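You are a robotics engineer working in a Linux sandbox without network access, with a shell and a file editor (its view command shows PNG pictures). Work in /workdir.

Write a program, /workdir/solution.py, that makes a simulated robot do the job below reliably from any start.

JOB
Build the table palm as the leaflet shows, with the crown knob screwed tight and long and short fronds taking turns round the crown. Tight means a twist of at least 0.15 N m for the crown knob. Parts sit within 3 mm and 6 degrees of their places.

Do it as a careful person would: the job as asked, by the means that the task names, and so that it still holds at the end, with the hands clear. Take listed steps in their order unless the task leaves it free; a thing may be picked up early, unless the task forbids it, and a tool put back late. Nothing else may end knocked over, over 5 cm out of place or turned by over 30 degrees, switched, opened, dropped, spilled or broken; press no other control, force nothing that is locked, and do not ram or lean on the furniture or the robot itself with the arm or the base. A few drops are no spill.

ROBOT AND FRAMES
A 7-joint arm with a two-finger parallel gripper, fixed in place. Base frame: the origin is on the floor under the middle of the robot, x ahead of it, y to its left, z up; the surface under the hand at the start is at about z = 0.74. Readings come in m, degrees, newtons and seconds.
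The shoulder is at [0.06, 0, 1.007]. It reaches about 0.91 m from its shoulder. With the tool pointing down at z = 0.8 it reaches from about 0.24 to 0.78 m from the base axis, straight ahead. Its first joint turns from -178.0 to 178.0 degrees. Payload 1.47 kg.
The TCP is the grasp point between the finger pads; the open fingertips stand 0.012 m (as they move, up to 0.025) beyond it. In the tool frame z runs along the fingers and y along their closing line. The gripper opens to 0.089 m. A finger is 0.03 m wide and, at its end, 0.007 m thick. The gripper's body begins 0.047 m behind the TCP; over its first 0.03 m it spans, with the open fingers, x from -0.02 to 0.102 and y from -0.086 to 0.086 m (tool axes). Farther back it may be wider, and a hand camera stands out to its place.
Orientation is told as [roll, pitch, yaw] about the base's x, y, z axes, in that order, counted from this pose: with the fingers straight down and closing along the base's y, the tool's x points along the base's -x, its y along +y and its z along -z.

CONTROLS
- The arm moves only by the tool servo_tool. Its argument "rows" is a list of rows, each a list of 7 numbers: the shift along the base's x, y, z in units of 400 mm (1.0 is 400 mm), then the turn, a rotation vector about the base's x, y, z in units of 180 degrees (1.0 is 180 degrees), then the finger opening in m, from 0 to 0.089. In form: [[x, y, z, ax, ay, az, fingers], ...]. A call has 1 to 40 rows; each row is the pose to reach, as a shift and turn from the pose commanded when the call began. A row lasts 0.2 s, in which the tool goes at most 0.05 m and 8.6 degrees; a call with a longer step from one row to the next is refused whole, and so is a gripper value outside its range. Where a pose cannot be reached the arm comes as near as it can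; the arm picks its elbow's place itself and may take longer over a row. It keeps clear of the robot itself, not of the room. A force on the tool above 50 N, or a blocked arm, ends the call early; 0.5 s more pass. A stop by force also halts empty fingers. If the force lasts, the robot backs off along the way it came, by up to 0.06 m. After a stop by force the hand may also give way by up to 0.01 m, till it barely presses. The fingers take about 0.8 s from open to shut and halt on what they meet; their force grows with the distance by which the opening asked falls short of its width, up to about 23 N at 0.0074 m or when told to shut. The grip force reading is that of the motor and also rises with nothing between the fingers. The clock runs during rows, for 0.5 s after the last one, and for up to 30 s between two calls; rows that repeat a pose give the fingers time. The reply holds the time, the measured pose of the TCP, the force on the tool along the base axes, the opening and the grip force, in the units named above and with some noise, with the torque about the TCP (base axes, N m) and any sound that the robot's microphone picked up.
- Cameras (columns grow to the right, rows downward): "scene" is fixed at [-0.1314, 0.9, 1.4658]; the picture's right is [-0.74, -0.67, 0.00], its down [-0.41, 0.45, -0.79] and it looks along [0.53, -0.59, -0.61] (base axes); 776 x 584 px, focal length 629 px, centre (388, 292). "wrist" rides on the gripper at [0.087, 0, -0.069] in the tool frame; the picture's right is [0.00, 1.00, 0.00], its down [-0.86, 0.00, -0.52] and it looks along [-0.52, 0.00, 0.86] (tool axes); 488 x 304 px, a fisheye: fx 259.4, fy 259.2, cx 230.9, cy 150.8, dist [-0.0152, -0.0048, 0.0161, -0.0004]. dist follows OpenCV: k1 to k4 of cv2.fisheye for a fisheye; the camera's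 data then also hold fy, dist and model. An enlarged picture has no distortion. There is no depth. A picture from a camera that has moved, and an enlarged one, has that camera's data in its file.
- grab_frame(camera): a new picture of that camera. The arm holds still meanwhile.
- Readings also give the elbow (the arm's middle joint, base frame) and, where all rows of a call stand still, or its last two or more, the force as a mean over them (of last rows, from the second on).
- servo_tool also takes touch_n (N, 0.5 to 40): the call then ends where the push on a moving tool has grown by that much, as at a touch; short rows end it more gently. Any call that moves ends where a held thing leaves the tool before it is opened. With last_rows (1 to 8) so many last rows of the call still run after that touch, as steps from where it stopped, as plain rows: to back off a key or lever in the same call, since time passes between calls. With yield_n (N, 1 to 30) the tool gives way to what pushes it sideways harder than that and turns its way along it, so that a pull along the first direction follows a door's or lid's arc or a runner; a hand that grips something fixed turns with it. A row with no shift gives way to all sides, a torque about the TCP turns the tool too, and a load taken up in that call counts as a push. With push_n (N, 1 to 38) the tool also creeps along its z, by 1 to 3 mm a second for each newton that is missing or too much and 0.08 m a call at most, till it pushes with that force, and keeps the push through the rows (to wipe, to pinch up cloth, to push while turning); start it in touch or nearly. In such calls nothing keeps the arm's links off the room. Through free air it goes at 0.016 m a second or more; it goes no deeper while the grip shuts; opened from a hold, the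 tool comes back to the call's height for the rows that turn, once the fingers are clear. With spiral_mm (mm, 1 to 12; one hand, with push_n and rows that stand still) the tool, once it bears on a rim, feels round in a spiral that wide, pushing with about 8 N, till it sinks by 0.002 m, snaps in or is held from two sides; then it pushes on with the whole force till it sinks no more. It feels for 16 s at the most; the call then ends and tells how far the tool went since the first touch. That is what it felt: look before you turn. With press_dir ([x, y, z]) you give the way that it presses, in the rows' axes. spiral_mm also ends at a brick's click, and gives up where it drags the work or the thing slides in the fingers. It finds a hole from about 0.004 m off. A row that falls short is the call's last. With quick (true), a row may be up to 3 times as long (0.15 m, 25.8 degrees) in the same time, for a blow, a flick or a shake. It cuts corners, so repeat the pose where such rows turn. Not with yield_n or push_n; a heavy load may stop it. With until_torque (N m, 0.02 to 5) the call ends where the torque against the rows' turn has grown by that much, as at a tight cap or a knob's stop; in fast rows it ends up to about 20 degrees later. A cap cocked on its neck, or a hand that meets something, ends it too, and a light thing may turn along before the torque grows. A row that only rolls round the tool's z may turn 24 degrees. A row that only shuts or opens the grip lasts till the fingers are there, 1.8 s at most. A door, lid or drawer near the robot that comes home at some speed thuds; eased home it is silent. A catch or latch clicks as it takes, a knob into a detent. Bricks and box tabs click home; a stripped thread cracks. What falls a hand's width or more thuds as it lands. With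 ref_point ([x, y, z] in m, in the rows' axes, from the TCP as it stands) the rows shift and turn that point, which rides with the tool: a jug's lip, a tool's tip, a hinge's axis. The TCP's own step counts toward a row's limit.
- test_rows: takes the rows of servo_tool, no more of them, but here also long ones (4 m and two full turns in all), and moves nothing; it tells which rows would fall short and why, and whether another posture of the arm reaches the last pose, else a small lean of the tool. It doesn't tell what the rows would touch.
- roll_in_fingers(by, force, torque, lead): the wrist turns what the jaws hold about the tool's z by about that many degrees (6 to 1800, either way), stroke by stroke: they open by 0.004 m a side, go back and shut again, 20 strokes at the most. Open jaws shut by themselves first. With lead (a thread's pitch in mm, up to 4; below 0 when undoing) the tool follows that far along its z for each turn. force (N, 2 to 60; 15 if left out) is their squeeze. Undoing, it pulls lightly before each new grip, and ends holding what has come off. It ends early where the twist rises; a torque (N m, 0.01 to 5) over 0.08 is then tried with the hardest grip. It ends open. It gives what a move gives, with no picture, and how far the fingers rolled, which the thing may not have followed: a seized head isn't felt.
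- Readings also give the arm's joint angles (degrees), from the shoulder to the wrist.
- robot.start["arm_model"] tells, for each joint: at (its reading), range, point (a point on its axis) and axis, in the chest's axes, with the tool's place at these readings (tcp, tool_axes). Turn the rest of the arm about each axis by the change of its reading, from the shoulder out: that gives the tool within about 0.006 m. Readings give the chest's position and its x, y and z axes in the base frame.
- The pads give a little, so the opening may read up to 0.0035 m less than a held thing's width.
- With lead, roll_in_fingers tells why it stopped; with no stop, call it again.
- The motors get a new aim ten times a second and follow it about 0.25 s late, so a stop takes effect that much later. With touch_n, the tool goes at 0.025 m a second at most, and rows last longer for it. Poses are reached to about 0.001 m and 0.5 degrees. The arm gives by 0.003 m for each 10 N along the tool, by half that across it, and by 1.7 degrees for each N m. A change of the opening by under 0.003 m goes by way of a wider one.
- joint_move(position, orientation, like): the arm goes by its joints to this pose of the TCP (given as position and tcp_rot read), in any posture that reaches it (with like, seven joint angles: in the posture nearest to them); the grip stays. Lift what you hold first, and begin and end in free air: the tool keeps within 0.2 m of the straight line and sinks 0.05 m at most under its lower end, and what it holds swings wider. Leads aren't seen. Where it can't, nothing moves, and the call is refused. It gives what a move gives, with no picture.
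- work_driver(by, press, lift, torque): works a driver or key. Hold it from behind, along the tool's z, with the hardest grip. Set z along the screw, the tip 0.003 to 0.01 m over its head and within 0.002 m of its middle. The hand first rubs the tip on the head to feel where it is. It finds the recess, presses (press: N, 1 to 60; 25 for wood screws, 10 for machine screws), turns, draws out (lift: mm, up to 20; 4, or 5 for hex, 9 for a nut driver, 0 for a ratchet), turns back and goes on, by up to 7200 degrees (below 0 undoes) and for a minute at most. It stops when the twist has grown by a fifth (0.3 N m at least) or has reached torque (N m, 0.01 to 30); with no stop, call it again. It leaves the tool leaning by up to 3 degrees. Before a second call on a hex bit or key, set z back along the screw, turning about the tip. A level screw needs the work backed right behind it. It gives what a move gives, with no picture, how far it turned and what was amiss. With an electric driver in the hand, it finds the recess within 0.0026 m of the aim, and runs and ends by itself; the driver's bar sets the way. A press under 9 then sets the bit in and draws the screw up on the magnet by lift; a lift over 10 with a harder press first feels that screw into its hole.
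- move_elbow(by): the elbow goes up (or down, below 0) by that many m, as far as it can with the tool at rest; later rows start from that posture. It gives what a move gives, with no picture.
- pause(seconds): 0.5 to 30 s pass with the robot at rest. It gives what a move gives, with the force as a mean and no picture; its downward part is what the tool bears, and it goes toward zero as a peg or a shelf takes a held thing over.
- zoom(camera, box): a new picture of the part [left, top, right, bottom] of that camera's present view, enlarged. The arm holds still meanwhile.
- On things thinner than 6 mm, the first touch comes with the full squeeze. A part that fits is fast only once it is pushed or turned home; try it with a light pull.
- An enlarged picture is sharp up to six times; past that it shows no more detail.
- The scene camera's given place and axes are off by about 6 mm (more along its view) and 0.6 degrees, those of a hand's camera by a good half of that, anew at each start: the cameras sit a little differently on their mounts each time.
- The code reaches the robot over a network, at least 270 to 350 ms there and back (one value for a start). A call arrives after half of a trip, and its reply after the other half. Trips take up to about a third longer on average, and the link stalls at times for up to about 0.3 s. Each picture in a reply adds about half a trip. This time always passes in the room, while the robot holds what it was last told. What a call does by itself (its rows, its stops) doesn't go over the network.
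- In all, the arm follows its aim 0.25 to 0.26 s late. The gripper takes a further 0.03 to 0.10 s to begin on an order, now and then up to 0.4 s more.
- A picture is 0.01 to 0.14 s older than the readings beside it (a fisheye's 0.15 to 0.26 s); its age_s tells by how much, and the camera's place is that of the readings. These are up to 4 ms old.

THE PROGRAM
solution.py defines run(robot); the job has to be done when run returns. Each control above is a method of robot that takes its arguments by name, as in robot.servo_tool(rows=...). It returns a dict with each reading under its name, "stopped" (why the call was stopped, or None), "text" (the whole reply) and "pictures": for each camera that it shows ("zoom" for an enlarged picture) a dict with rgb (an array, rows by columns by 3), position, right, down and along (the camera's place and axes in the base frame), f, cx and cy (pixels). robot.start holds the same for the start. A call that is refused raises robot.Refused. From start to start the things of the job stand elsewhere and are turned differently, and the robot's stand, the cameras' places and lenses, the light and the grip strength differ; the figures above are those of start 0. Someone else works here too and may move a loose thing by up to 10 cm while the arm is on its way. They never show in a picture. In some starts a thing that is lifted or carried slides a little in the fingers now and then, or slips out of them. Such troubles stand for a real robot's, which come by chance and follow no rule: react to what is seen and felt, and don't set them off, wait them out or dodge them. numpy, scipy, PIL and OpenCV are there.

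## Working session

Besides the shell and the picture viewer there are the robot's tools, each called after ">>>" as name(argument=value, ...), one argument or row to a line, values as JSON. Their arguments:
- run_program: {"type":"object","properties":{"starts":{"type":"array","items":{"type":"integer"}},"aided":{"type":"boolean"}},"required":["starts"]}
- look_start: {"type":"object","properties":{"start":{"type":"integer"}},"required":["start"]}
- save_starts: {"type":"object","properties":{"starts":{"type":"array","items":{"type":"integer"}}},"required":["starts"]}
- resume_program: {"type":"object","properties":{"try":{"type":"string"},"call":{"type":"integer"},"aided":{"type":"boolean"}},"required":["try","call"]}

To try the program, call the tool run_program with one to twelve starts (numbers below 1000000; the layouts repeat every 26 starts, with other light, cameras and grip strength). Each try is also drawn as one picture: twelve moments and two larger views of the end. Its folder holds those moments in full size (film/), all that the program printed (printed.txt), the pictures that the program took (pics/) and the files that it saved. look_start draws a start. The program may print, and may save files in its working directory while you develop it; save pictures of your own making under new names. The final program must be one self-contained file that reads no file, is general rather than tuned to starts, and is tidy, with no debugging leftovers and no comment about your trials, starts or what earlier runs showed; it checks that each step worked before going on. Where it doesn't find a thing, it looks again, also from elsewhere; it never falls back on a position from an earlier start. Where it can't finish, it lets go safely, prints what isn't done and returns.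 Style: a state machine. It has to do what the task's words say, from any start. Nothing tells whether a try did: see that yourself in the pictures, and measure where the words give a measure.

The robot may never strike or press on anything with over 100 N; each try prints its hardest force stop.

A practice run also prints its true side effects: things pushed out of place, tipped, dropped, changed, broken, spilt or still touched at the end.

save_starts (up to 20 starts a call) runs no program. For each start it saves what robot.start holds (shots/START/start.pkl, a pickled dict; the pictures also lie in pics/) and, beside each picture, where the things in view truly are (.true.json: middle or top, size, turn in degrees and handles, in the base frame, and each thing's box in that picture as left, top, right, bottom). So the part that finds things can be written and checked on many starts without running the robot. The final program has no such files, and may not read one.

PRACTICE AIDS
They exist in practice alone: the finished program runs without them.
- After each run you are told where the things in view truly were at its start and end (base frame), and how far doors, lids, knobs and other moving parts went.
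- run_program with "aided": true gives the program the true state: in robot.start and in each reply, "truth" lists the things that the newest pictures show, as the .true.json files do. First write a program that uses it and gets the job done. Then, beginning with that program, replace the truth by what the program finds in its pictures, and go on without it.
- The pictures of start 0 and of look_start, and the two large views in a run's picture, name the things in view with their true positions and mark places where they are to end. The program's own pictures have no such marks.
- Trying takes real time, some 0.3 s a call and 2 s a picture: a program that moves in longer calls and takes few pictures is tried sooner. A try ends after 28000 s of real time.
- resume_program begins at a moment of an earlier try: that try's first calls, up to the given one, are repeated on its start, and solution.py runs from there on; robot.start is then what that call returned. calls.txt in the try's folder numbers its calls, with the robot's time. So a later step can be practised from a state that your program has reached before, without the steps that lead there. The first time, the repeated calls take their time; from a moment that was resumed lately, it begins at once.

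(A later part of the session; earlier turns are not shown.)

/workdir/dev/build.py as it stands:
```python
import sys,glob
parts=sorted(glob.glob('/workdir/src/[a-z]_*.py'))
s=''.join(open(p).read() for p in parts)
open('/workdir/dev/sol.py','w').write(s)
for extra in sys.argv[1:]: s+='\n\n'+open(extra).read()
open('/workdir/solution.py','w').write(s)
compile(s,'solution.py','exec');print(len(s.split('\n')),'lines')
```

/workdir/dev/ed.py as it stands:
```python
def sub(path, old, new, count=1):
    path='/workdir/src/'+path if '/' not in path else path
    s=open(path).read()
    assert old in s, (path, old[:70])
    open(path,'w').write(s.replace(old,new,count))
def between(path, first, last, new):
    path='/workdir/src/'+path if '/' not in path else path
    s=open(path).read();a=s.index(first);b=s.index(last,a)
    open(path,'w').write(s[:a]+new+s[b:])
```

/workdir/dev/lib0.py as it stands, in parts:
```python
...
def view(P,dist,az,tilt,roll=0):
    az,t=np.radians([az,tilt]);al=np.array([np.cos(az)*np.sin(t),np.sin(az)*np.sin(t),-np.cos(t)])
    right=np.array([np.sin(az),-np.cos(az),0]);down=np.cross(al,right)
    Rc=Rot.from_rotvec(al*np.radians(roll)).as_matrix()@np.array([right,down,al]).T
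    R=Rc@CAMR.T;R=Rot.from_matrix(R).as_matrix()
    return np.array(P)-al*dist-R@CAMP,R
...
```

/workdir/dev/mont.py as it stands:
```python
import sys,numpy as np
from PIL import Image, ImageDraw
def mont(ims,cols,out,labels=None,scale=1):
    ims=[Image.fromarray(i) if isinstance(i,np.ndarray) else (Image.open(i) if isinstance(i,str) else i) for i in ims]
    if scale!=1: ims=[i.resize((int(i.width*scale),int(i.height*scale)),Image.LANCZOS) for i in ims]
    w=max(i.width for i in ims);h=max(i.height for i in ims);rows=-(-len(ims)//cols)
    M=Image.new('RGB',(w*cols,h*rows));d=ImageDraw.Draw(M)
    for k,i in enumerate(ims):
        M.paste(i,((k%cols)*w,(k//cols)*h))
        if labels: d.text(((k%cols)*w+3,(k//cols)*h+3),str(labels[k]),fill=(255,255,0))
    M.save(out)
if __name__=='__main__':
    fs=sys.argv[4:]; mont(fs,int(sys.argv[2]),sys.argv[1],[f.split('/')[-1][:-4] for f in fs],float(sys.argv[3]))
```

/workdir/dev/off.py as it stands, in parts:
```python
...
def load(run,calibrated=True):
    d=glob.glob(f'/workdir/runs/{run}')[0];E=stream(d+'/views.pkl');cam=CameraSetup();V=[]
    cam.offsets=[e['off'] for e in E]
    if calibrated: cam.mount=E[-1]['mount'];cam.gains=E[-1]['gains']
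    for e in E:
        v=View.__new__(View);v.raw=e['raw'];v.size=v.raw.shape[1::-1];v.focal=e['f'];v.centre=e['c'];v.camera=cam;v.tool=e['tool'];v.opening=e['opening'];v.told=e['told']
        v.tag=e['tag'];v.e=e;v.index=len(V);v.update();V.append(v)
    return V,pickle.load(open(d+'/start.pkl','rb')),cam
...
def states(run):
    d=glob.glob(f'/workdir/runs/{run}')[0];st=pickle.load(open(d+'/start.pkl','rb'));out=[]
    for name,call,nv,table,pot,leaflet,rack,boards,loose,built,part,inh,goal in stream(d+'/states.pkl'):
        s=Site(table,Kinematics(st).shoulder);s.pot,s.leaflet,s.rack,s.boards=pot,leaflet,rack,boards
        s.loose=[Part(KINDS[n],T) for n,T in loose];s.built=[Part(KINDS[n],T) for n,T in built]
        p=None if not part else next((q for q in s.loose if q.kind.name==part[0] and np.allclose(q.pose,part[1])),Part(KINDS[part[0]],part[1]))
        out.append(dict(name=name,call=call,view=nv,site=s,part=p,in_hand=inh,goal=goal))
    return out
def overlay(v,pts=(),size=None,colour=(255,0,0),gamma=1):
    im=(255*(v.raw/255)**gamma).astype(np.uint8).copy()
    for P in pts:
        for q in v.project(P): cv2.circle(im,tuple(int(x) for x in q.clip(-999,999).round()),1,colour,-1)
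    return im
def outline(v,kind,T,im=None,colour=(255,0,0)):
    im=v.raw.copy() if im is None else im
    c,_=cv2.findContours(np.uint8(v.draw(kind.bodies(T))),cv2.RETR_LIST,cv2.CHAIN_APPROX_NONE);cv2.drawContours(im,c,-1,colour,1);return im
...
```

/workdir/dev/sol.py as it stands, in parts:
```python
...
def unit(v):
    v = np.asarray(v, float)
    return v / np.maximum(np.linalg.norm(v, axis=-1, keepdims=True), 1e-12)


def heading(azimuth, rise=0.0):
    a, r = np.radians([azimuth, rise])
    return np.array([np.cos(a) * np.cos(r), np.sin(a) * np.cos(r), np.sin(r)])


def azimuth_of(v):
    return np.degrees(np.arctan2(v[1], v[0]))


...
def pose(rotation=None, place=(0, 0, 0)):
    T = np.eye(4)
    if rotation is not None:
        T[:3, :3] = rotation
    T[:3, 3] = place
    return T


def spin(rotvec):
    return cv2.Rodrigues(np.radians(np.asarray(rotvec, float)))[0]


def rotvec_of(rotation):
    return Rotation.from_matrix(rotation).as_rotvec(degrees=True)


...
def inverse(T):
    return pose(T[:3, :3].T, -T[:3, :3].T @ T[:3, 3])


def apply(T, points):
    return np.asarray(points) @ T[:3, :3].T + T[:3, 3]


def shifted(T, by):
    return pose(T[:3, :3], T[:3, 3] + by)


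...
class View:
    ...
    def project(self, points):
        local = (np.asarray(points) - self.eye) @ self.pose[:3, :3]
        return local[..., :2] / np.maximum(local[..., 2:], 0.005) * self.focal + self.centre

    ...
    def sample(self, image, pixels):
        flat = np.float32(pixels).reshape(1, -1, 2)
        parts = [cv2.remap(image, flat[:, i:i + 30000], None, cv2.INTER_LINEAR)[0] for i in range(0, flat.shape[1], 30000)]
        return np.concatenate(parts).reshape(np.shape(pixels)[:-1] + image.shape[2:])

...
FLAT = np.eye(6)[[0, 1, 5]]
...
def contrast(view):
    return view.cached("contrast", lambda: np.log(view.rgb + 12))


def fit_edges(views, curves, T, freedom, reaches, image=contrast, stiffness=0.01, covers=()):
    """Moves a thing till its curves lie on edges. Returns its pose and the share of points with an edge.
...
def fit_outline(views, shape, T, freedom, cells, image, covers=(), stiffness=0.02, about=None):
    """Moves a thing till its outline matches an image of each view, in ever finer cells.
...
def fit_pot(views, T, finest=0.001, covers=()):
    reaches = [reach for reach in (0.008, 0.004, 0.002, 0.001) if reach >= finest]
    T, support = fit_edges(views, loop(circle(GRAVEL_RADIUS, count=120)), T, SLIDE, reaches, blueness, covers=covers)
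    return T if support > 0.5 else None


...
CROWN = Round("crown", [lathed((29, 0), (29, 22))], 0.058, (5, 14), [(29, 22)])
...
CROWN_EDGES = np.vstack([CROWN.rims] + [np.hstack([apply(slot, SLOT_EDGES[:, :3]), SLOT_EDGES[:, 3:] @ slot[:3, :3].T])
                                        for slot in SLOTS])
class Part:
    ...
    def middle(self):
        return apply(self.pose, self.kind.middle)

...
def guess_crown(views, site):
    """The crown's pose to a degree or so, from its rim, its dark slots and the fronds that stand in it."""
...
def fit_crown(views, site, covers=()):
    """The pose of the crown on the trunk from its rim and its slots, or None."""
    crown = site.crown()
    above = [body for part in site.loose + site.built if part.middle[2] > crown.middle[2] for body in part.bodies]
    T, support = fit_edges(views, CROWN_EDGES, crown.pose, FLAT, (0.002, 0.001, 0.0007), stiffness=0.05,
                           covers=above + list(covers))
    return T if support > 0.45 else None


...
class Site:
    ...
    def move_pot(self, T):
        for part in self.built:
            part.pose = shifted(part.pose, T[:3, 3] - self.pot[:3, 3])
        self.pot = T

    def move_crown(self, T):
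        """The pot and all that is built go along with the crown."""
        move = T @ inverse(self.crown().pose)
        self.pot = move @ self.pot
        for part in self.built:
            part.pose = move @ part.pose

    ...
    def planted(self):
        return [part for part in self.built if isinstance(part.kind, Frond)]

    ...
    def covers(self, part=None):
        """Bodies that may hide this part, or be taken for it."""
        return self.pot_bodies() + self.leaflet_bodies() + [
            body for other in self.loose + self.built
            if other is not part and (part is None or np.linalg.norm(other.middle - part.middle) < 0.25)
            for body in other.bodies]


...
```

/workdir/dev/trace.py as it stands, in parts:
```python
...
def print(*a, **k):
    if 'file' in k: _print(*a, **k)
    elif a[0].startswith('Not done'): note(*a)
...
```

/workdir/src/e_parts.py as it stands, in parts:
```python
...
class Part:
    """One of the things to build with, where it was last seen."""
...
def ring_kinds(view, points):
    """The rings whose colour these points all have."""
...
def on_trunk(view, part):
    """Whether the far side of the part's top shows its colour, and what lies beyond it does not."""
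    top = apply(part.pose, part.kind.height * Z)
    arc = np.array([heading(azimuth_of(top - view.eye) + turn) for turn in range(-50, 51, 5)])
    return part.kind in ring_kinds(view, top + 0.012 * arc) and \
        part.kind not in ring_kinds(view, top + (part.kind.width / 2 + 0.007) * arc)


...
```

View /workdir/start0/pics/000_scene.png

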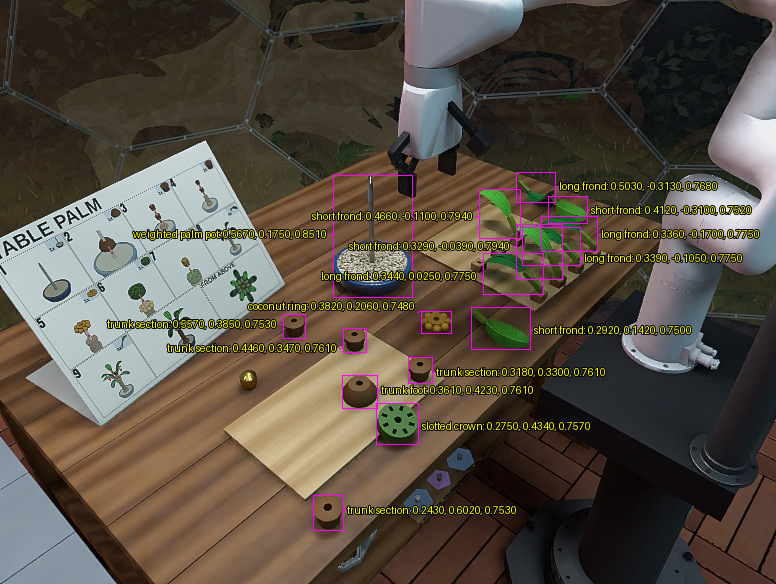

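```bash
cd /workdir; export OMP_NUM_THREADS=1; cat > /tmp/e1.py <<'E'
from ed import *
between('e_parts.py','def on_trunk','def guess_crown','''def on_trunk(view, part):
    """Whether the part's top shows its colour on either side of the rod."""
    top = apply(part.pose, part.kind.height * Z)
    arc = np.array([heading(azimuth_of(top - view.eye) + side * turn) for side in (1, -1) for turn in range(45, 91, 5)])
    return part.kind in ring_kinds(view, top + 0.0138 * arc)


''')
E
PYTHONPATH=dev python /tmp/e1.py; python dev/build.py
cat > dev/r1.py <<'E'
from off import *
for run in ('014_start1','014_start3','014_start4','014_start8','014_start11'):
    V,st,cam=load(run);S=states(run);out=[]
    for i,s in enumerate(S):
        if s['name']!='check_trunk': continue
        site=s['site'];part=site.built[-1];r=''
        for v in V[s['view']:S[i+1]['view']]:
            pot=fit_pot([v],site.pot,covers=site.covers()[1:])
            if pot is not None: site.move_pot(pot)
            up=Part(part.kind,shifted(part.pose,0.027*Z))
            r+='-' if pot is None else 'YN'[not on_trunk(v,part)]+'yn'[not on_trunk(v,up)]
        out.append(part.kind.name[-4:]+':'+r)
    print(run,out)
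E
cd dev; python r1.py; grep -h "inhand" ../runs/014_start*/notes.txt | head -90 | cut -c1-130
```

```text
2074 lines
014_start1 ['foot:YnYn', 'tion:Yn', 'tion:Yn', 'tion:Yn', 'tion:YnYnYn', 'ring:YnYnYn', 'rown:Yn']
014_start3 ['foot:Yn', 'tion:Yn', 'tion:Yn', 'tion:Yn', 'tion:YnYnYn', 'ring:YnYnYn', 'rown:Yn']
014_start4 ['foot:YnYn', 'tion:Yn', 'tion:Yn', 'tion:NnYn', 'tion:YnYnYn', 'ring:YnYnYn', 'rown:Yn']
014_start8 ['foot:Yn', 'tion:Nn', 'tion:Yn', 'tion:Yn', 'tion:YnYnYn', 'ring:YnYnYn', 'rown:Yn']
014_start11 ['foot:YnYn', 'tion:Yn', 'tion:Yn', 'tion:Yn', 'tion:YnYnYn', 'ring:Yn', 'rown:Yn']
[85 v24]    inhand  [ 0.5  0.4 -0.4] [ 0.  -0.1  0. ]  | truth d[-0.2  0.4  0.7] yaw113 tilt0
[119 v31]    inhand  [ 0.3  0.4 -0.1] [-0.   0.2  0. ]  | truth d[ 0.1 -0.3  0.3] yaw128 tilt0
[150 v37]    inhand  [-0.   0.8 -0.1] [0.  0.3 0. ]  | truth d[-1.1 -0.  -0.2] yaw54 tilt0
[183 v43]    inhand  [ 0.5  0.4 -0.4] [ 0.  -0.2 -0. ]  | truth d[ 0.4 -0.2  0.9] yaw-106 tilt1
[214 v49]    inhand  [ 0.5  0.2 -0.5] [ 0.  -0.3 -0. ]  | truth d[ 0.6 -0.8  1.3] yaw72 tilt0
[289 v68]    inhand  [-0.6  0.2 -0.6] [-0.   0.3 -0. ]  | truth d[-0.6 -0.8 -0.5] yaw-98 tilt1
[362 v87]    inhand  [ 0.3  0.2 -0.5] [-0.   0.2 -0. ]  | truth d[-0.1 -0.6  0.3] yaw6 tilt0
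[395 v93]    inhand REJECTED [0. 0. 0.] [0. 0. 0.] 
[532 v109]    inhand REJECTED [0. 0. 0.] [0. 0. 0.] 
[577 v118]    inhand  [ 1.4 -0.3  0.2] [ 0.  -2.6  0. ]  | truth d[ 2.3  0.2 -3.8] yaw5 tilt1
[623 v125]    inhand  [ 2.   0.3 -0.1] [0.  0.2 0. ]  | truth d[ 0.4  0.7 -0.6] yaw95 tilt0
[674 v132]    inhand REJECTED [0. 0. 0.] [0. 0. 0.]  | truth d[ 2.7  0.3 -1.3] yaw-175 tilt1
[751 v139]    inhand  [5.3 0.9 3.4] [ 0.  -0.3  0. ]  | truth d[-0.3 -1.  -4.6] yaw-84 tilt1
[103 v24]    inhand  [ 0.   0.7 -0.1] [-0.   0.2 -0. ]  | truth d[ 1.3 -0.7 -0.4] yaw31 tilt0
[144 v31]    inhand  [0.4 0.6 0.5] [-0.   0.3  0. ]  | truth d[ 0.8 -0.2 -0.9] yaw-34 tilt0
[176 v37]    inhand  [ 0.8  0.2 -0.4] [ 0.  -0.6  0. ]  | truth d[ 0.9  0.8 -0.2] yaw77 tilt0
[212 v43]    inhand  [0.9 0.4 0.4] [-0. -0. -0.]  | truth d[ 1.  -0.6 -0.4] yaw31 tilt0
[251 v49]    inhand  [0.1 0.2 0.2] [ 0.   0.2 -0. ]  | truth d[ 0.7 -0.1  0.1] yaw-161 tilt1
[332 v68]    inhand  [ 0.8  0.6 -0.2] [-0.  -0.1 -0. ]  | truth d[ 0.7  0.9 -0.3] yaw-140 tilt0
[367 v74]    inhand  [0.6 0.3 0.5] [-0. -0.  0.]  | truth d[ 0.4  0.6 -1. ] yaw-61 tilt0
[401 v80]    inhand REJECTED [0. 0. 0.] [0. 0. 0.] 
[473 v94]    inhand REJECTED [0. 0. 0.] [0. 0. 0.]  | truth d[-0.   0.3 -0.8] yaw113 tilt1
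[514 v101]    inhand  [4.3 0.8 2.8] [ 0.  -1.5  0. ]  | truth d[-0.  -2.3 -7.2] yaw-68 tilt1
[557 v108]    inhand  [4.4 0.7 1.5] [-0.   1.5 -0. ]  | truth d[ 1.6 -0.4 -2.3] yaw22 tilt1
[621 v118]    inhand  [ 1.   0.7 -0.8] [-0.  0. -0.]  | truth d[ 1.1 -0.6  0.8] yaw-157 tilt1
[710 v137]    inhand  [ 3.6  1.1 -1.7] [ 0.  -0.6 -0. ]  | truth d[-0.7 -1.   0.9] yaw-113 tilt1
[95 v24]    inhand  [ 0.4  0.3 -0.2] [-0.   0.4  0. ]  | truth d[-0.3 -0.2  0.1] yaw-115 tilt1
[127 v30]    inhand  [ 0.   0.4 -0.1] [-0.   0.2 -0. ]  | truth d[-0.4 -0.3  0.3] yaw-17 tilt0
[165 v36]    inhand  [0.3 0.2 0.3] [ 0.   0.1 -0. ]  | truth d[ 0.9 -0.3  0.2] yaw173 tilt0
[198 v42]    inhand  [ 0.2  0.4 -0.3] [ 0.  -0.1  0. ]  | truth d[-0.1 -0.4  0.8] yaw113 tilt0
[233 v48]    inhand  [ 0.3  0.3 -0.7] [-0.   0.2 -0. ]  | truth d[0.2 0.4 0.5] yaw-79 tilt1
[316 v67]    inhand  [-0.1  0.6  0.3] [-0.   0.3 -0. ]  | truth d[ 0.3 -0.2 -0.6] yaw43 tilt1
[409 v86]    inhand  [-0.2  0.4 -0.7] [ 0.  -0.1  0. ]  | truth d[-0.1 -0.5 -0.8] yaw9 tilt0
[443 v92]    inhand REJECTED [0. 0. 0.] [0. 0. 0.] 
[493 v101]    inhand  [ 0.3  0.3 -0.7] [-0.  0.  0.]  | truth d[ 1.  -0.   0.1] yaw7 tilt1
[531 v108]    inhand  [0.2 0.2 0.7] [-0.   0.4 -0. ]  | truth d[ 0.3  0.7 -0.4] yaw96 tilt1
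[575 v115]    inhand  [-0.8  0.6  1.4] [ 0. -3. -0.]  | truth d[-0.3 -1.  -0.9] yaw-84 tilt3
[626 v125]    inhand  [-0.4  0.1  1.2] [-0.   0.1  0. ]  | truth d[-0.8 -0.8  2.6] yaw-174 tilt2
[719 v135]    inhand  [4.2 1.1 1. ] [ 0.   1.6 -0. ]  | truth d[ 0.2 -0.7  2.4] yaw51 tilt3
[766 v142]    inhand  [ 0.8  1.  -0.3] [ 0.  -1.5  0. ]  | truth d[ 0.1  0.9 -0.4] yaw142 tilt1
[866 v161]    inhand  [-0.9  0.6  1.3] [-0.   3.9  0. ]  | truth d[-1.2 -0.2  1.6] yaw-38 tilt1
[902 v167]    inhand  [ 0.1 -0.2 -0.4] [-0.  -0.4  0. ]  | truth d[ 0.6 -1.8 -0.9] yaw9 tilt3
[987 v187]    inhand  [-1.   1.5  0.5] [-0.  -0.8 -0. ]  | truth d[ 0.5  3.3 -2.1] yaw1 tilt4
[1025 v192]    inhand  [0.8 0.3 0.7] [ 0.  -0.8  0. ]  | truth d[-0.3 -0.1 -1.3] yaw-129 tilt1
[79 v24]    inhand  [-0.   0.1  0.5] [ 0.   0.5 -0. ]  | truth d[ 0.3  0.3 -0.9] yaw-118 tilt0
[111 v31]    inhand  [0.4 0.  0.7] [0.  0.3 0. ]  | truth d[ 1.1  0.6 -0.5] yaw-94 tilt0
[140 v37]    inhand  [0.2 0.3 0.4] [-0.   0.3 -0. ]  | truth d[ 0.6 -0.5 -0.7] yaw135 tilt0
[169 v43]    inhand  [ 0.6  0.2 -0.4] [ 0.  -0.3  0. ]  | truth d[0.4 1.1 0.5] yaw103 tilt0
[201 v50]    inhand  [ 0.7  0.1 -0.3] [-0.  -0.1  0. ]  | truth d[0.1 1.  0.6] yaw-77 tilt0
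[282 v69]    inhand  [-0.2  0.2  0.3] [0.  0.5 0. ]  | truth d[ 0.2 -0.4 -0.4] yaw150 tilt0
[351 v88]    inhand  [-1.4 -1.2 -1.7] [-0.  -0.2 -0. ]  | truth d[-1.3 -1.3  7.1] yaw-143 tilt0
[408 v94]    inhand REJECTED [0. 0. 0.] [0. 0. 0.] 
[476 v109]    inhand  [ 1.5  0.1 -3.3] [ 0. -4. -0.]  | truth d[ 3.1 -0.8 -0.6] yaw-8 tilt0
[525 v119]    inhand REJECTED [0. 0. 0.] [0. 0. 0.]  | truth d[-0.6  0.3  0.6] yaw172 tilt0
[583 v126]    inhand  [ 3.1 -0.2  2.1] [-0.   0.6 -0. ]  | truth d[ 0.2  0.7 -1.6] yaw82 tilt0
[619 v133]    inhand  [ 7.9 -0.3  7.6] [-0.   3.8 -0. ]  | truth d[-0.6 -1.3 -5.8] yaw-98 tilt0
[91 v24]    inhand  [-0.3 -0.3  1. ] [-0.   0.5 -0. ]  | truth d[-0.1  0.2 -0.3] yaw-85 tilt0
[126 v30]    inhand  [ 0.4  0.2 -0.2] [-0.   0.4 -0. ]  | truth d[ 0.1  0.9 -0.1] yaw-116 tilt1
[157 v36]    inhand  [-0.  -0.  -0.2] [0.  0.3 0. ]  | truth d[-0.2  0.2 -0.2] yaw168 tilt0
[188 v42]    inhand  [ 0.4 -0.1  0.2] [ 0.  -0.1 -0. ]  | truth d[0.7 0.6 0.1] yaw52 tilt0
[221 v48]    inhand  [ 0.   0.1 -0.1] [-0.  -0.1 -0. ]  | truth d[0.6 0.4 0.1] yaw107 tilt1
[292 v67]    inhand  [-0.3 -0.1 -0.1] [ 0.   0.4 -0. ]  | truth d[-0.5  0.4 -0.7] yaw160 tilt0
[362 v86]    inhand  [ 0.3 -0.2  0.6] [-0.  -0.3 -0. ]  | truth d[-0.3  1.1 -0.4] yaw-163 tilt1
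[393 v92]    inhand  [ 1.8 -0.2 -1.4] [ 0.  -2.8 -0. ] 
[437 v101]    inhand  [ 1.5 -0.2  2.5] [-0. -3. -0.]  | truth d[ 0.2 -0.2 -6.3] yaw-74 tilt1
[488 v111]    inhand REJECTED [0. 0. 0.] [0. 0. 0.]  | truth d[ 0.7 -2.8 -0.9] yaw106 tilt0
[559 v118]    inhand  [1.  0.  1.9] [ 0.  -1.8  0. ]  | truth d[ 0.5  0.5 -4.2] yaw16 tilt1
[620 v125]    inhand  [ 0.1 -0.1 -0.8] [-0.  0.  0.]  | truth d[-0.3  0.1 -0.4] yaw-164 tilt1
[691 v134]    inhand  [-3.5  0.1 -1.8] [ 0.  -0.1  0. ]  | truth d[-1.   0.1  2.3] yaw0 tilt0
[776 v135]    inhand  [ 1.5  0.1 -1.5] [-0.   1.6  0. ]  | truth d[-2.8  0.1  4.6] yaw0 tilt6
```

```bash
cd /workdir; export OMP_NUM_THREADS=1; grep -n "def on_trunk" -A6 src/e_parts.py; cat > dev/r2.py <<'E'
from off import *
ims=[]
for run,k in (('014_start4',3),('014_start8',1)):
    V,st,cam=load(run);S=states(run)
    s=[s for s in S if s['name']=='check_trunk'][k];site=s['site'];part=site.built[-1];v=V[s['view']]
    pot=fit_pot([v],site.pot,covers=site.covers()[1:]);site.move_pot(pot)
    top=apply(part.pose,part.kind.height*Z)
    arc=np.array([heading(azimuth_of(top-v.eye)+side*turn) for side in (1,-1) for turn in range(45,91,5)])
    P=top+0.0138*arc;sp=v.project(P)
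    print(np.round([v.sample(c,sp) for c in v.tint],2),v.sample(contrast(v),sp)[:,1].round(2))
    im=overlay(v,[P]);c=v.project(top[None])[0].astype(int);ims.append(cv2.resize(im[max(c[1]-90,0):c[1]+90,max(c[0]-90,0):c[0]+90],(450,450)))
cv2.imwrite('/tmp/a.png',np.hstack(ims)[...,::-1])
E
cd dev; python r2.py
```

```text
279:def on_trunk(view, part):
280-    """Whether the part's top shows its colour on either side of the rod."""
281-    top = apply(part.pose, part.kind.height * Z)
282-    arc = np.array([heading(azimuth_of(top - view.eye) + side * turn) for side in (1, -1) for turn in range(45, 91, 5)])
283-    return part.kind in ring_kinds(view, top + 0.0138 * arc)
284-
285-
[[-0.38 -0.36 -0.36 -0.35 -0.35 -0.38 -0.39 -0.39 -0.37 -0.39 -0.31 -0.31 -0.3  -0.29 -0.29 -0.28 -0.27 -0.28 -0.28 -0.28]
 [ 0.55  0.57  0.57  0.58  0.6   0.52  0.5   0.48  0.47  0.54  0.44  0.4   0.41  0.4   0.4   0.38  0.37  0.38  0.36  0.34]] [3.81 3.83 3.82 3.8  3.78 3.73 3.68 3.62 3.62 3.59 4.   4.01 4.05 4.08 4.12 4.15 4.17 4.19 4.2  4.22]
[[-0.35 -0.36 -0.37 -0.38 -0.39 -0.38 -0.39 -0.4  -0.39 -0.39 -0.28 -0.29 -0.28 -0.27 -0.27 -0.27 -0.26 -0.27 -0.26 -0.27]
 [ 0.52  0.52  0.53  0.48  0.5   0.52  0.58  0.54  0.51  0.48  0.42  0.42  0.39  0.38  0.38  0.38  0.37  0.37  0.36  0.35]] [4.08 4.05 4.   3.98 3.9  3.86 3.83 3.87 3.92 3.98 4.26 4.27 4.31 4.31 4.33 4.36 4.38 4.39 4.41 4.42]
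```

View /tmp/a.png

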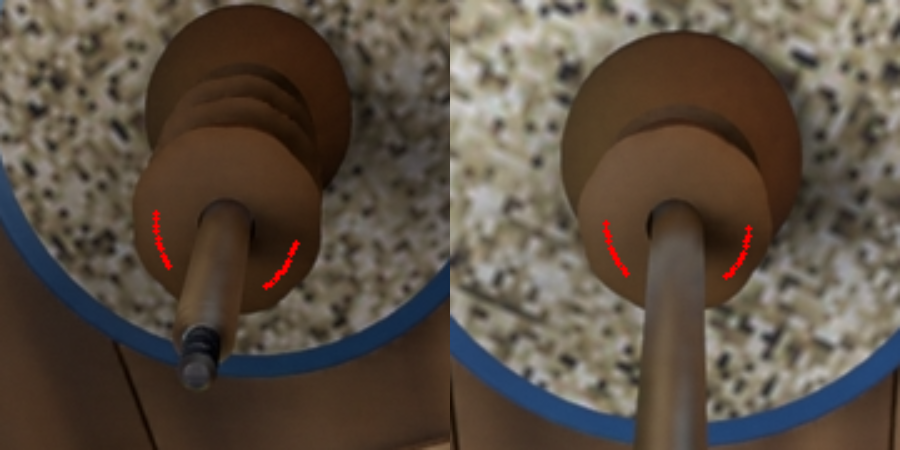

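```bash
cd /workdir; export OMP_NUM_THREADS=1; cat > /tmp/e1.py <<'E'
from ed import *
between('e_parts.py','    arc = np.array([heading(azimuth_of(top - view.eye) + side','def guess_crown','''    arcs = [[heading(azimuth_of(top - view.eye) + side * turn) for turn in range(45, 91, 5)] for side in (1, -1)]
    return all(part.kind in ring_kinds(view, top + 0.0138 * arc) for arc in np.array(arcs))


''')
sub('e_parts.py','''    T, support = fit_edges(views, CROWN_EDGES, crown.pose, FLAT, (0.002, 0.001, 0.0007), stiffness=0.05,
                           covers=above + list(covers))
    return T if support > 0.45 else None''','''    T, support = fit_edges(views, CROWN_EDGES, crown.pose, FLAT, (0.002, 0.0012, 0.001), stiffness=0.05,
                           covers=above + list(covers))
    return T if support > 0.45 else None''')
E
PYTHONPATH=dev python /tmp/e1.py; python dev/build.py; cd dev; python r1.py
cat > r3.py <<'E'
from off import *
import sol
for run in ('014_start1','014_start3','014_start4','014_start8','014_start11'):
    V,st,cam=load(run);S=states(run);out=[]
    for i,s in enumerate(S[:-1]):
        if s['name'] not in ('check_frond','measure_crown'): continue
        site=s['site'];vs=V[s['view']:S[i+1]['view']]
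        if not vs: continue
        crown=site.crown()
        if s['name']=='measure_crown': site.move_crown(guess_crown(vs,site))
        above=[body for part in site.loose+site.built if part.middle[2]>crown.middle[2] for body in part.bodies]
        r=[]
        for d,a in ((0,0),(0.006,0),(0.012,0),(0,20)):
            T0=shifted(crown.pose@pose(spin(a*Z)),d*X)
            T,sup=fit_edges(vs,CROWN_EDGES,T0,FLAT,(0.002,0.0012,0.001),stiffness=0.05,covers=above);r.append(round(float(sup),2))
        out.append(f'{len(site.planted())}:{r}')
    print(run,*out)
E
python r3.py
```

```text
2074 lines
014_start1 ['foot:YnYn', 'tion:Yn', 'tion:Yn', 'tion:Yn', 'tion:YnYnYn', 'ring:YnYnYn', 'rown:Yn']
014_start3 ['foot:Yn', 'tion:Yn', 'tion:Yn', 'tion:Yn', 'tion:YnYnYn', 'ring:YnYnYn', 'rown:Yn']
014_start4 ['foot:YnYn', 'tion:Yn', 'tion:Yn', 'tion:YnYn', 'tion:YnYnYn', 'ring:YnYnYn', 'rown:Yn']
014_start8 ['foot:Yn', 'tion:Yn', 'tion:Yn', 'tion:Yn', 'tion:YnYnYn', 'ring:YnYnYn', 'rown:Yn']
014_start11 ['foot:YnYn', 'tion:Yn', 'tion:Yn', 'tion:Yn', 'tion:YnYnYn', 'ring:Yn', 'rown:Yn']
014_start1 0:[0.86, 0.2, 0.21, 0.33] 1:[0.59, 0.19, 0.14, 0.29] 2:[0.54, 0.2, 0.21, 0.28] 3:[0.69, 0.22, 0.16, 0.39] 4:[0.6, 0.18, 0.24, 0.32]
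014_start3 0:[0.87, 0.27, 0.19, 0.31] 1:[0.55, 0.21, 0.16, 0.22] 2:[0.75, 0.25, 0.21, 0.34] 3:[0.74, 0.23, 0.31, 0.35] 4:[0.69, 0.17, 0.15, 0.37] 5:[0.72, 0.23, 0.14, 0.26] 6:[0.78, 0.24, 0.12, 0.49] 7:[0.67, 0.17, 0.13, 0.27] 7:[0.9, 0.23, 0.23, 0.39] 8:[0.0, 0.0, 0.11, 0.0]
014_start4 0:[0.86, 0.25, 0.2, 0.34] 1:[0.65, 0.23, 0.2, 0.31] 2:[0.53, 0.17, 0.13, 0.24] 3:[0.6, 0.19, 0.18, 0.32] 4:[0.71, 0.26, 0.24, 0.42] 3:[0.95, 0.18, 0.21, 0.35] 3:[0.93, 0.2, 0.2, 0.32]
014_start8 0:[0.93, 0.16, 0.14, 0.34] 1:[0.71, 0.16, 0.18, 0.34] 2:[0.69, 0.17, 0.18, 0.39] 3:[0.72, 0.2, 0.16, 0.35] 4:[0.74, 0.18, 0.18, 0.39] 4:[0.5, 0.24, 0.23, 0.28] 4:[0.48, 0.21, 0.21, 0.3]
014_start11 0:[0.94, 0.2, 0.18, 0.35] 1:[0.54, 0.16, 0.18, 0.26] 2:[0.67, 0.17, 0.22, 0.39] 3:[0.69, 0.18, 0.19, 0.38] 4:[0.69, 0.17, 0.19, 0.34] 5:[0.83, 0.22, 0.2, 0.44]
```

```bash
cd /workdir/dev; export OMP_NUM_THREADS=1; cat > r4.py <<'E'
from off import *
def cases(runs=('014_start1','014_start3','014_start4','014_start8','014_start11')):
    for run in runs:
        V,st,cam=load(run);S=states(run)
        for i,s in enumerate(S[:-1]):
            if s['name'] in ('plant','park'):
                vs=V[s['view']:S[i+1]['view']]
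                if len(vs)==(2 if s['name']=='plant' else 1): yield run,s,vs[-1]
if __name__=='__main__':
    ims=[]
    for run,s,v in cases():
        kind=s['part'].kind;T=v.tool@s['in_hand']
        ims.append(cv2.resize(outline(v,kind,T),(400,250)))
    print(len(ims))
    while len(ims)%4: ims.append(ims[0]*0)
    cv2.imwrite('/tmp/a.png',np.vstack([np.hstack(ims[i:i+4]) for i in range(0,min(len(ims),20),4)])[...,::-1])
E
python r4.py
```

```text
29
```

View /tmp/a.png

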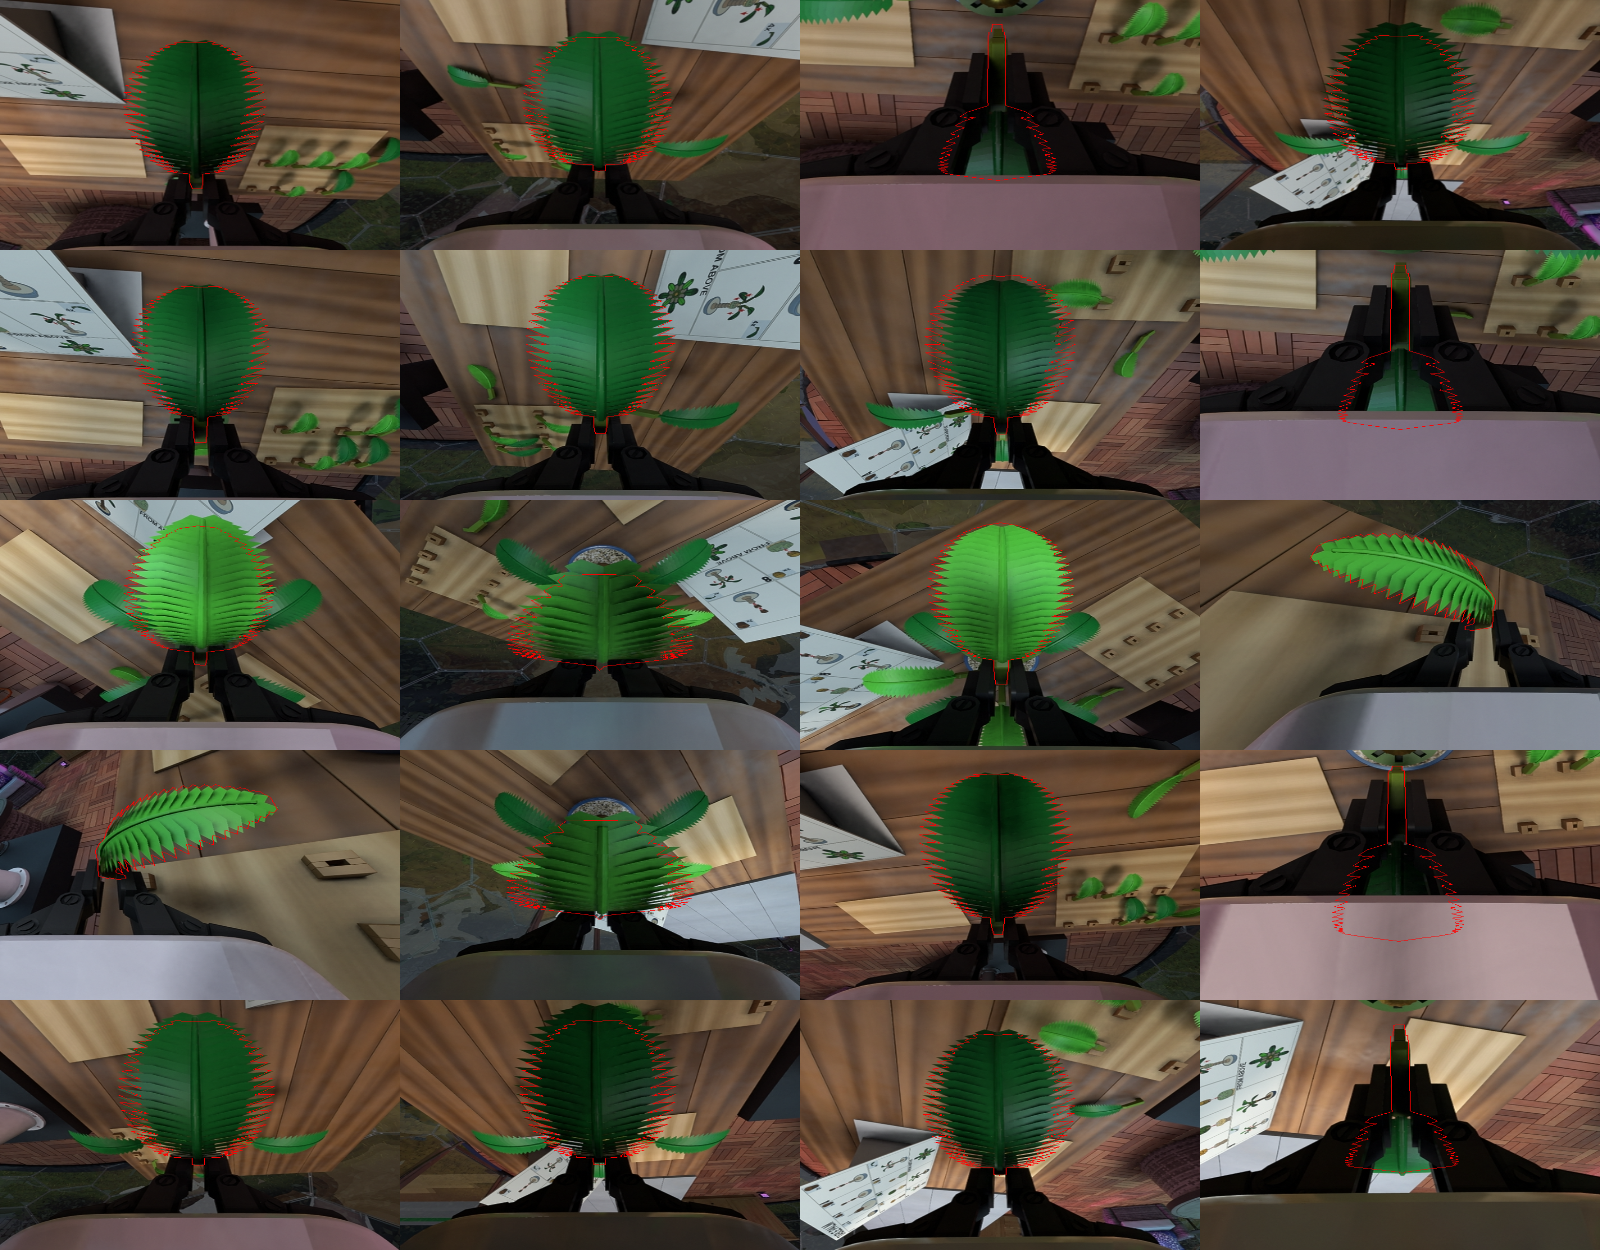

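```bash
cd /workdir/dev; export OMP_NUM_THREADS=1; cat > r5.py <<'E'
from r4 import *
none=np.zeros(3)
def fit(v,kind,T,site,mode,stiff):
    closing=v.tool[:3,1];down=unit(-Z+closing*closing[2])
    fr=[[*none,*closing],[*closing,*none]]+([[*down,*none]] if mode else [])
    stalk=np.linspace(kind.heel,kind.neck,24);on=apply(inverse(v.tool)@T,stalk);m=(np.abs(on[:,0])<0.015)&(on[:,2]<0.025)
    about=stalk[m].mean(0)
    cov=[b for p in site.loose+site.built if p.kind is CROWN or isinstance(p.kind,Frond) for b in p.bodies]
    R,ov,si=fit_outline([v],kind,T,np.array(fr),(0.003,0.0015,0.0006),greenness,cov,stiff,about)
    return R,ov,si,about
for run,s,v in cases():
    kind=s['part'].kind;T=v.tool@s['in_hand'];site=s['site']
    tr=[t for t in v.e['truth'] if kind.name==t['name']]
    t=min(tr,key=lambda t:np.linalg.norm(apply(T,kind.middle)-t['centre'])) if tr else None
    def err(R): 
        if t is None: return ''
        d=(apply(R,kind.middle)-t['centre'])@T[:3,:3]*1000;return f'e({d[0]:.1f},{d[2]:.1f})'
    o=f"{run[9:]:>2} {kind.name[0]} {s['name'][:3]} {'out' if s['in_hand'][0,0]>0 else 'in '} pitch0 {np.degrees(-T[2,0]):.1f} true tilt {t and t['tilt']} {err(T)}"
    for mode in (0,1):
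        R,ov,si,ab=fit(v,kind,T,site,mode,0.3);d=inverse(T)@R;tip=(apply(d,-0.018*Z)+0.018*Z)*1000
        o+=f" | q{ov:.2f} s{si:.2f} rot{rotvec_of(d[:3,:3])[1]:.1f} tip({tip[0]:.1f},{tip[1]:.1f},{tip[2]:.1f}) {err(R)}"
    print(o,flush=True)
E
python r5.py
```

```text
 1 l pla out pitch0 -0.1 true tilt 1 e(0.1,-0.6) | q0.92 s0.88 rot-0.1 tip(0.1,-0.3,-0.0) e(0.1,-0.5) | q0.92 s0.89 rot-1.3 tip(0.8,-0.2,-2.6) e(0.2,-1.8)
 1 l pla out pitch0 0.0 true tilt 0 e(-1.3,-0.2) | q0.88 s0.80 rot1.8 tip(-1.1,-0.2,0.7) e(-1.5,-1.4) | q0.88 s0.80 rot0.3 tip(-0.2,-0.3,-2.4) e(-1.4,-2.9)
 1 l pla in  pitch0 -0.1 true tilt 1 e(-2.8,-0.9) | q0.67 s0.28 rot-5.4 tip(3.6,0.5,-1.8) e(-2.4,2.9) | q0.68 s0.29 rot-4.0 tip(2.6,0.6,2.5) e(-2.4,5.7)
 1 l pla out pitch0 -0.1 true tilt 1 e(-3.5,-0.1) | q0.83 s0.79 rot2.1 tip(-1.3,0.1,0.8) e(-3.7,-1.6) | q0.83 s0.80 rot-1.2 tip(0.7,0.2,-5.7) e(-3.4,-4.5)
 3 l pla out pitch0 0.1 true tilt 1 e(0.8,-0.2) | q0.95 s0.91 rot-0.0 tip(0.0,-0.2,-0.0) e(0.8,-0.2) | q0.95 s0.91 rot0.4 tip(-0.2,-0.2,0.9) e(0.7,0.3)
 3 l pla out pitch0 -0.1 true tilt 1 e(0.5,-0.4) | q0.95 s0.90 rot-0.1 tip(0.1,-0.3,-0.0) e(0.5,-0.4) | q0.95 s0.90 rot-0.1 tip(0.1,-0.3,0.1) e(0.5,-0.3)
 3 l pla out pitch0 -0.2 true tilt 3 e(1.3,3.8) | q0.94 s0.87 rot4.5 tip(-2.7,-0.4,1.5) e(0.8,0.5) | q0.95 s0.88 rot2.8 tip(-1.7,-0.4,-2.0) e(1.0,-1.2)
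 3 l pla in  pitch0 -0.4 true tilt 2 e(0.6,4.2) | q0.85 s0.29 rot1.8 tip(-1.1,0.3,0.6) e(0.4,2.9) | q0.85 s0.29 rot1.0 tip(-0.6,0.3,-0.8) e(0.5,2.4)
 3 s pla out pitch0 0.4 true tilt 3 e(-3.8,0.4) | q0.92 s0.80 rot3.3 tip(-2.6,-1.3,1.0) e(-3.6,-1.5) | q0.93 s0.78 rot3.1 tip(-2.4,-1.3,6.2) e(-3.6,3.9)
 3 s pla out pitch0 -0.3 true tilt 1 e(-1.1,0.7) | q0.85 s0.48 rot2.4 tip(-1.9,-0.7,0.7) e(-1.0,-0.6) | q0.87 s0.48 rot2.8 tip(-2.2,-0.7,1.7) e(-1.0,-0.0)
 3 s pla out pitch0 -0.0 true tilt 1 e(1.6,-0.1) | q0.97 s0.91 rot-0.5 tip(0.3,-0.6,-0.1) e(1.5,0.1) | q0.98 s0.91 rot-0.3 tip(0.2,-0.5,-0.9) e(1.5,-0.8)
 3 s par out pitch0 -0.1 true tilt 3 e(0.3,-0.8) | q0.91 s0.96 rot0.0 tip(0.2,0.2,-0.1) e(0.5,-0.9) | q0.91 s0.96 rot0.0 tip(0.1,0.2,-0.2) e(0.4,-1.0)
 3 s par out pitch0 0.1 true tilt 4 e(0.4,-0.2) | q0.89 s0.96 rot0.0 tip(0.6,-0.3,-0.4) e(1.0,-0.6) | q0.90 s0.96 rot0.0 tip(0.4,-0.9,-1.7) e(0.8,-2.0)
 3 s pla out pitch0 0.1 true tilt 1 e(-0.6,0.3) | q0.81 s0.39 rot1.6 tip(-1.3,-0.2,0.5) e(-0.5,-0.5) | q0.80 s0.38 rot0.9 tip(-0.7,-0.3,-2.0) e(-0.6,-2.5)
 4 l pla out pitch0 0.1 true tilt 0 e(0.9,0.3) | q0.94 s0.91 rot0.3 tip(-0.2,-0.1,0.1) e(0.9,-0.0) | q0.94 s0.91 rot-0.3 tip(0.1,-0.1,-1.2) e(0.9,-0.7)
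 4 l pla in  pitch0 0.1 true tilt 0 e(0.6,0.2) | q0.59 s0.20 rot-1.3 tip(0.8,0.3,-0.5) e(0.8,1.1) | q0.59 s0.20 rot-1.3 tip(0.8,0.3,0.1) e(0.8,1.7)
 4 l pla out pitch0 -0.2 true tilt 0 e(-1.9,0.5) | q0.89 s0.82 rot-1.2 tip(0.8,0.1,-0.4) e(-1.8,1.3) | q0.91 s0.83 rot-3.5 tip(2.3,0.1,-5.1) e(-1.6,-1.0)
 4 l pla out pitch0 0.1 true tilt 0 e(-4.2,-1.1) | q0.87 s0.78 rot0.3 tip(-0.2,0.7,0.1) e(-4.2,-1.3) | q0.87 s0.78 rot-0.7 tip(0.5,0.8,-1.8) e(-4.1,-2.1)
 8 l pla out pitch0 0.1 true tilt 1 e(-1.3,-0.3) | q0.86 s0.85 rot2.6 tip(-1.7,0.3,1.1) e(-1.8,-1.9) | q0.86 s0.86 rot-1.9 tip(1.3,0.2,-8.6) e(-1.0,-6.9)
 8 l pla in  pitch0 -0.1 true tilt 0 e(-2.8,-0.8) | q0.71 s0.42 rot-1.4 tip(0.9,0.1,-0.5) e(-2.7,0.2) | q0.71 s0.43 rot0.6 tip(-0.4,0.1,2.7) e(-2.9,1.2)
 8 l pla out pitch0 0.1 true tilt 1 e(0.0,-0.3) | q0.84 s0.80 rot2.5 tip(-1.6,-0.0,1.0) e(-0.3,-2.1) | q0.86 s0.82 rot-1.1 tip(0.7,0.2,-7.3) e(0.2,-6.6)
 8 l pla in  pitch0 0.0 true tilt 1 e(0.2,-1.1) | q0.86 s0.49 rot-0.7 tip(0.4,-0.0,-0.2) e(0.3,-0.6) | q0.86 s0.50 rot-0.1 tip(0.0,-0.0,0.7) e(0.2,-0.3)
 8 s par in  pitch0 -0.0 true tilt 0 e(-3.7,-0.9) | q0.88 s0.36 rot-4.2 tip(3.3,0.2,-1.1) e(-4.1,1.4) | q0.90 s0.36 rot-1.8 tip(1.4,0.2,4.2) e(-3.8,4.8)
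 8 s par in  pitch0 -0.1 true tilt 6 e(-1.7,5.3) | q0.89 s0.42 rot3.2 tip(-2.4,0.1,0.9) e(-1.4,3.5) | q0.89 s0.42 rot3.2 tip(-2.4,0.1,0.7) e(-1.4,3.3)
11 l pla in  pitch0 -0.2 true tilt 1 e(0.4,-0.7) | q0.69 s0.47 rot-0.6 tip(0.3,-0.2,-0.2) e(0.4,-0.3) | q0.69 s0.47 rot-0.6 tip(0.3,-0.2,-0.2) e(0.4,-0.3)
11 l pla out pitch0 -0.0 true tilt 1 e(-1.2,-1.3) | q0.82 s0.87 rot1.4 tip(-0.9,-0.4,0.5) e(-1.3,-2.3) | q0.83 s0.89 rot-2.4 tip(1.6,-0.4,-7.9) e(-0.9,-6.7)
11 l pla out pitch0 -0.3 true tilt 1 e(-1.9,-1.0) | q0.87 s0.84 rot-1.6 tip(1.1,-0.5,-0.6) e(-1.8,0.2) | q0.87 s0.84 rot-3.0 tip(2.0,-0.6,-3.4) e(-1.6,-1.2)
11 l pla in  pitch0 -0.2 true tilt 1 e(0.3,0.2) | q0.84 s0.47 rot-0.3 tip(0.2,0.7,-0.1) e(0.3,0.4) | q0.85 s0.46 rot-0.9 tip(0.5,0.7,-0.9) e(0.3,0.2)
11 s pla out pitch0 0.0 true tilt 1 e(-0.7,-2.1) | q0.93 s0.93 rot-1.4 tip(1.1,-0.9,-0.4) e(-0.8,-1.3) | q0.93 s0.93 rot-2.5 tip(2.0,-0.8,1.7) e(-0.9,1.6)
```

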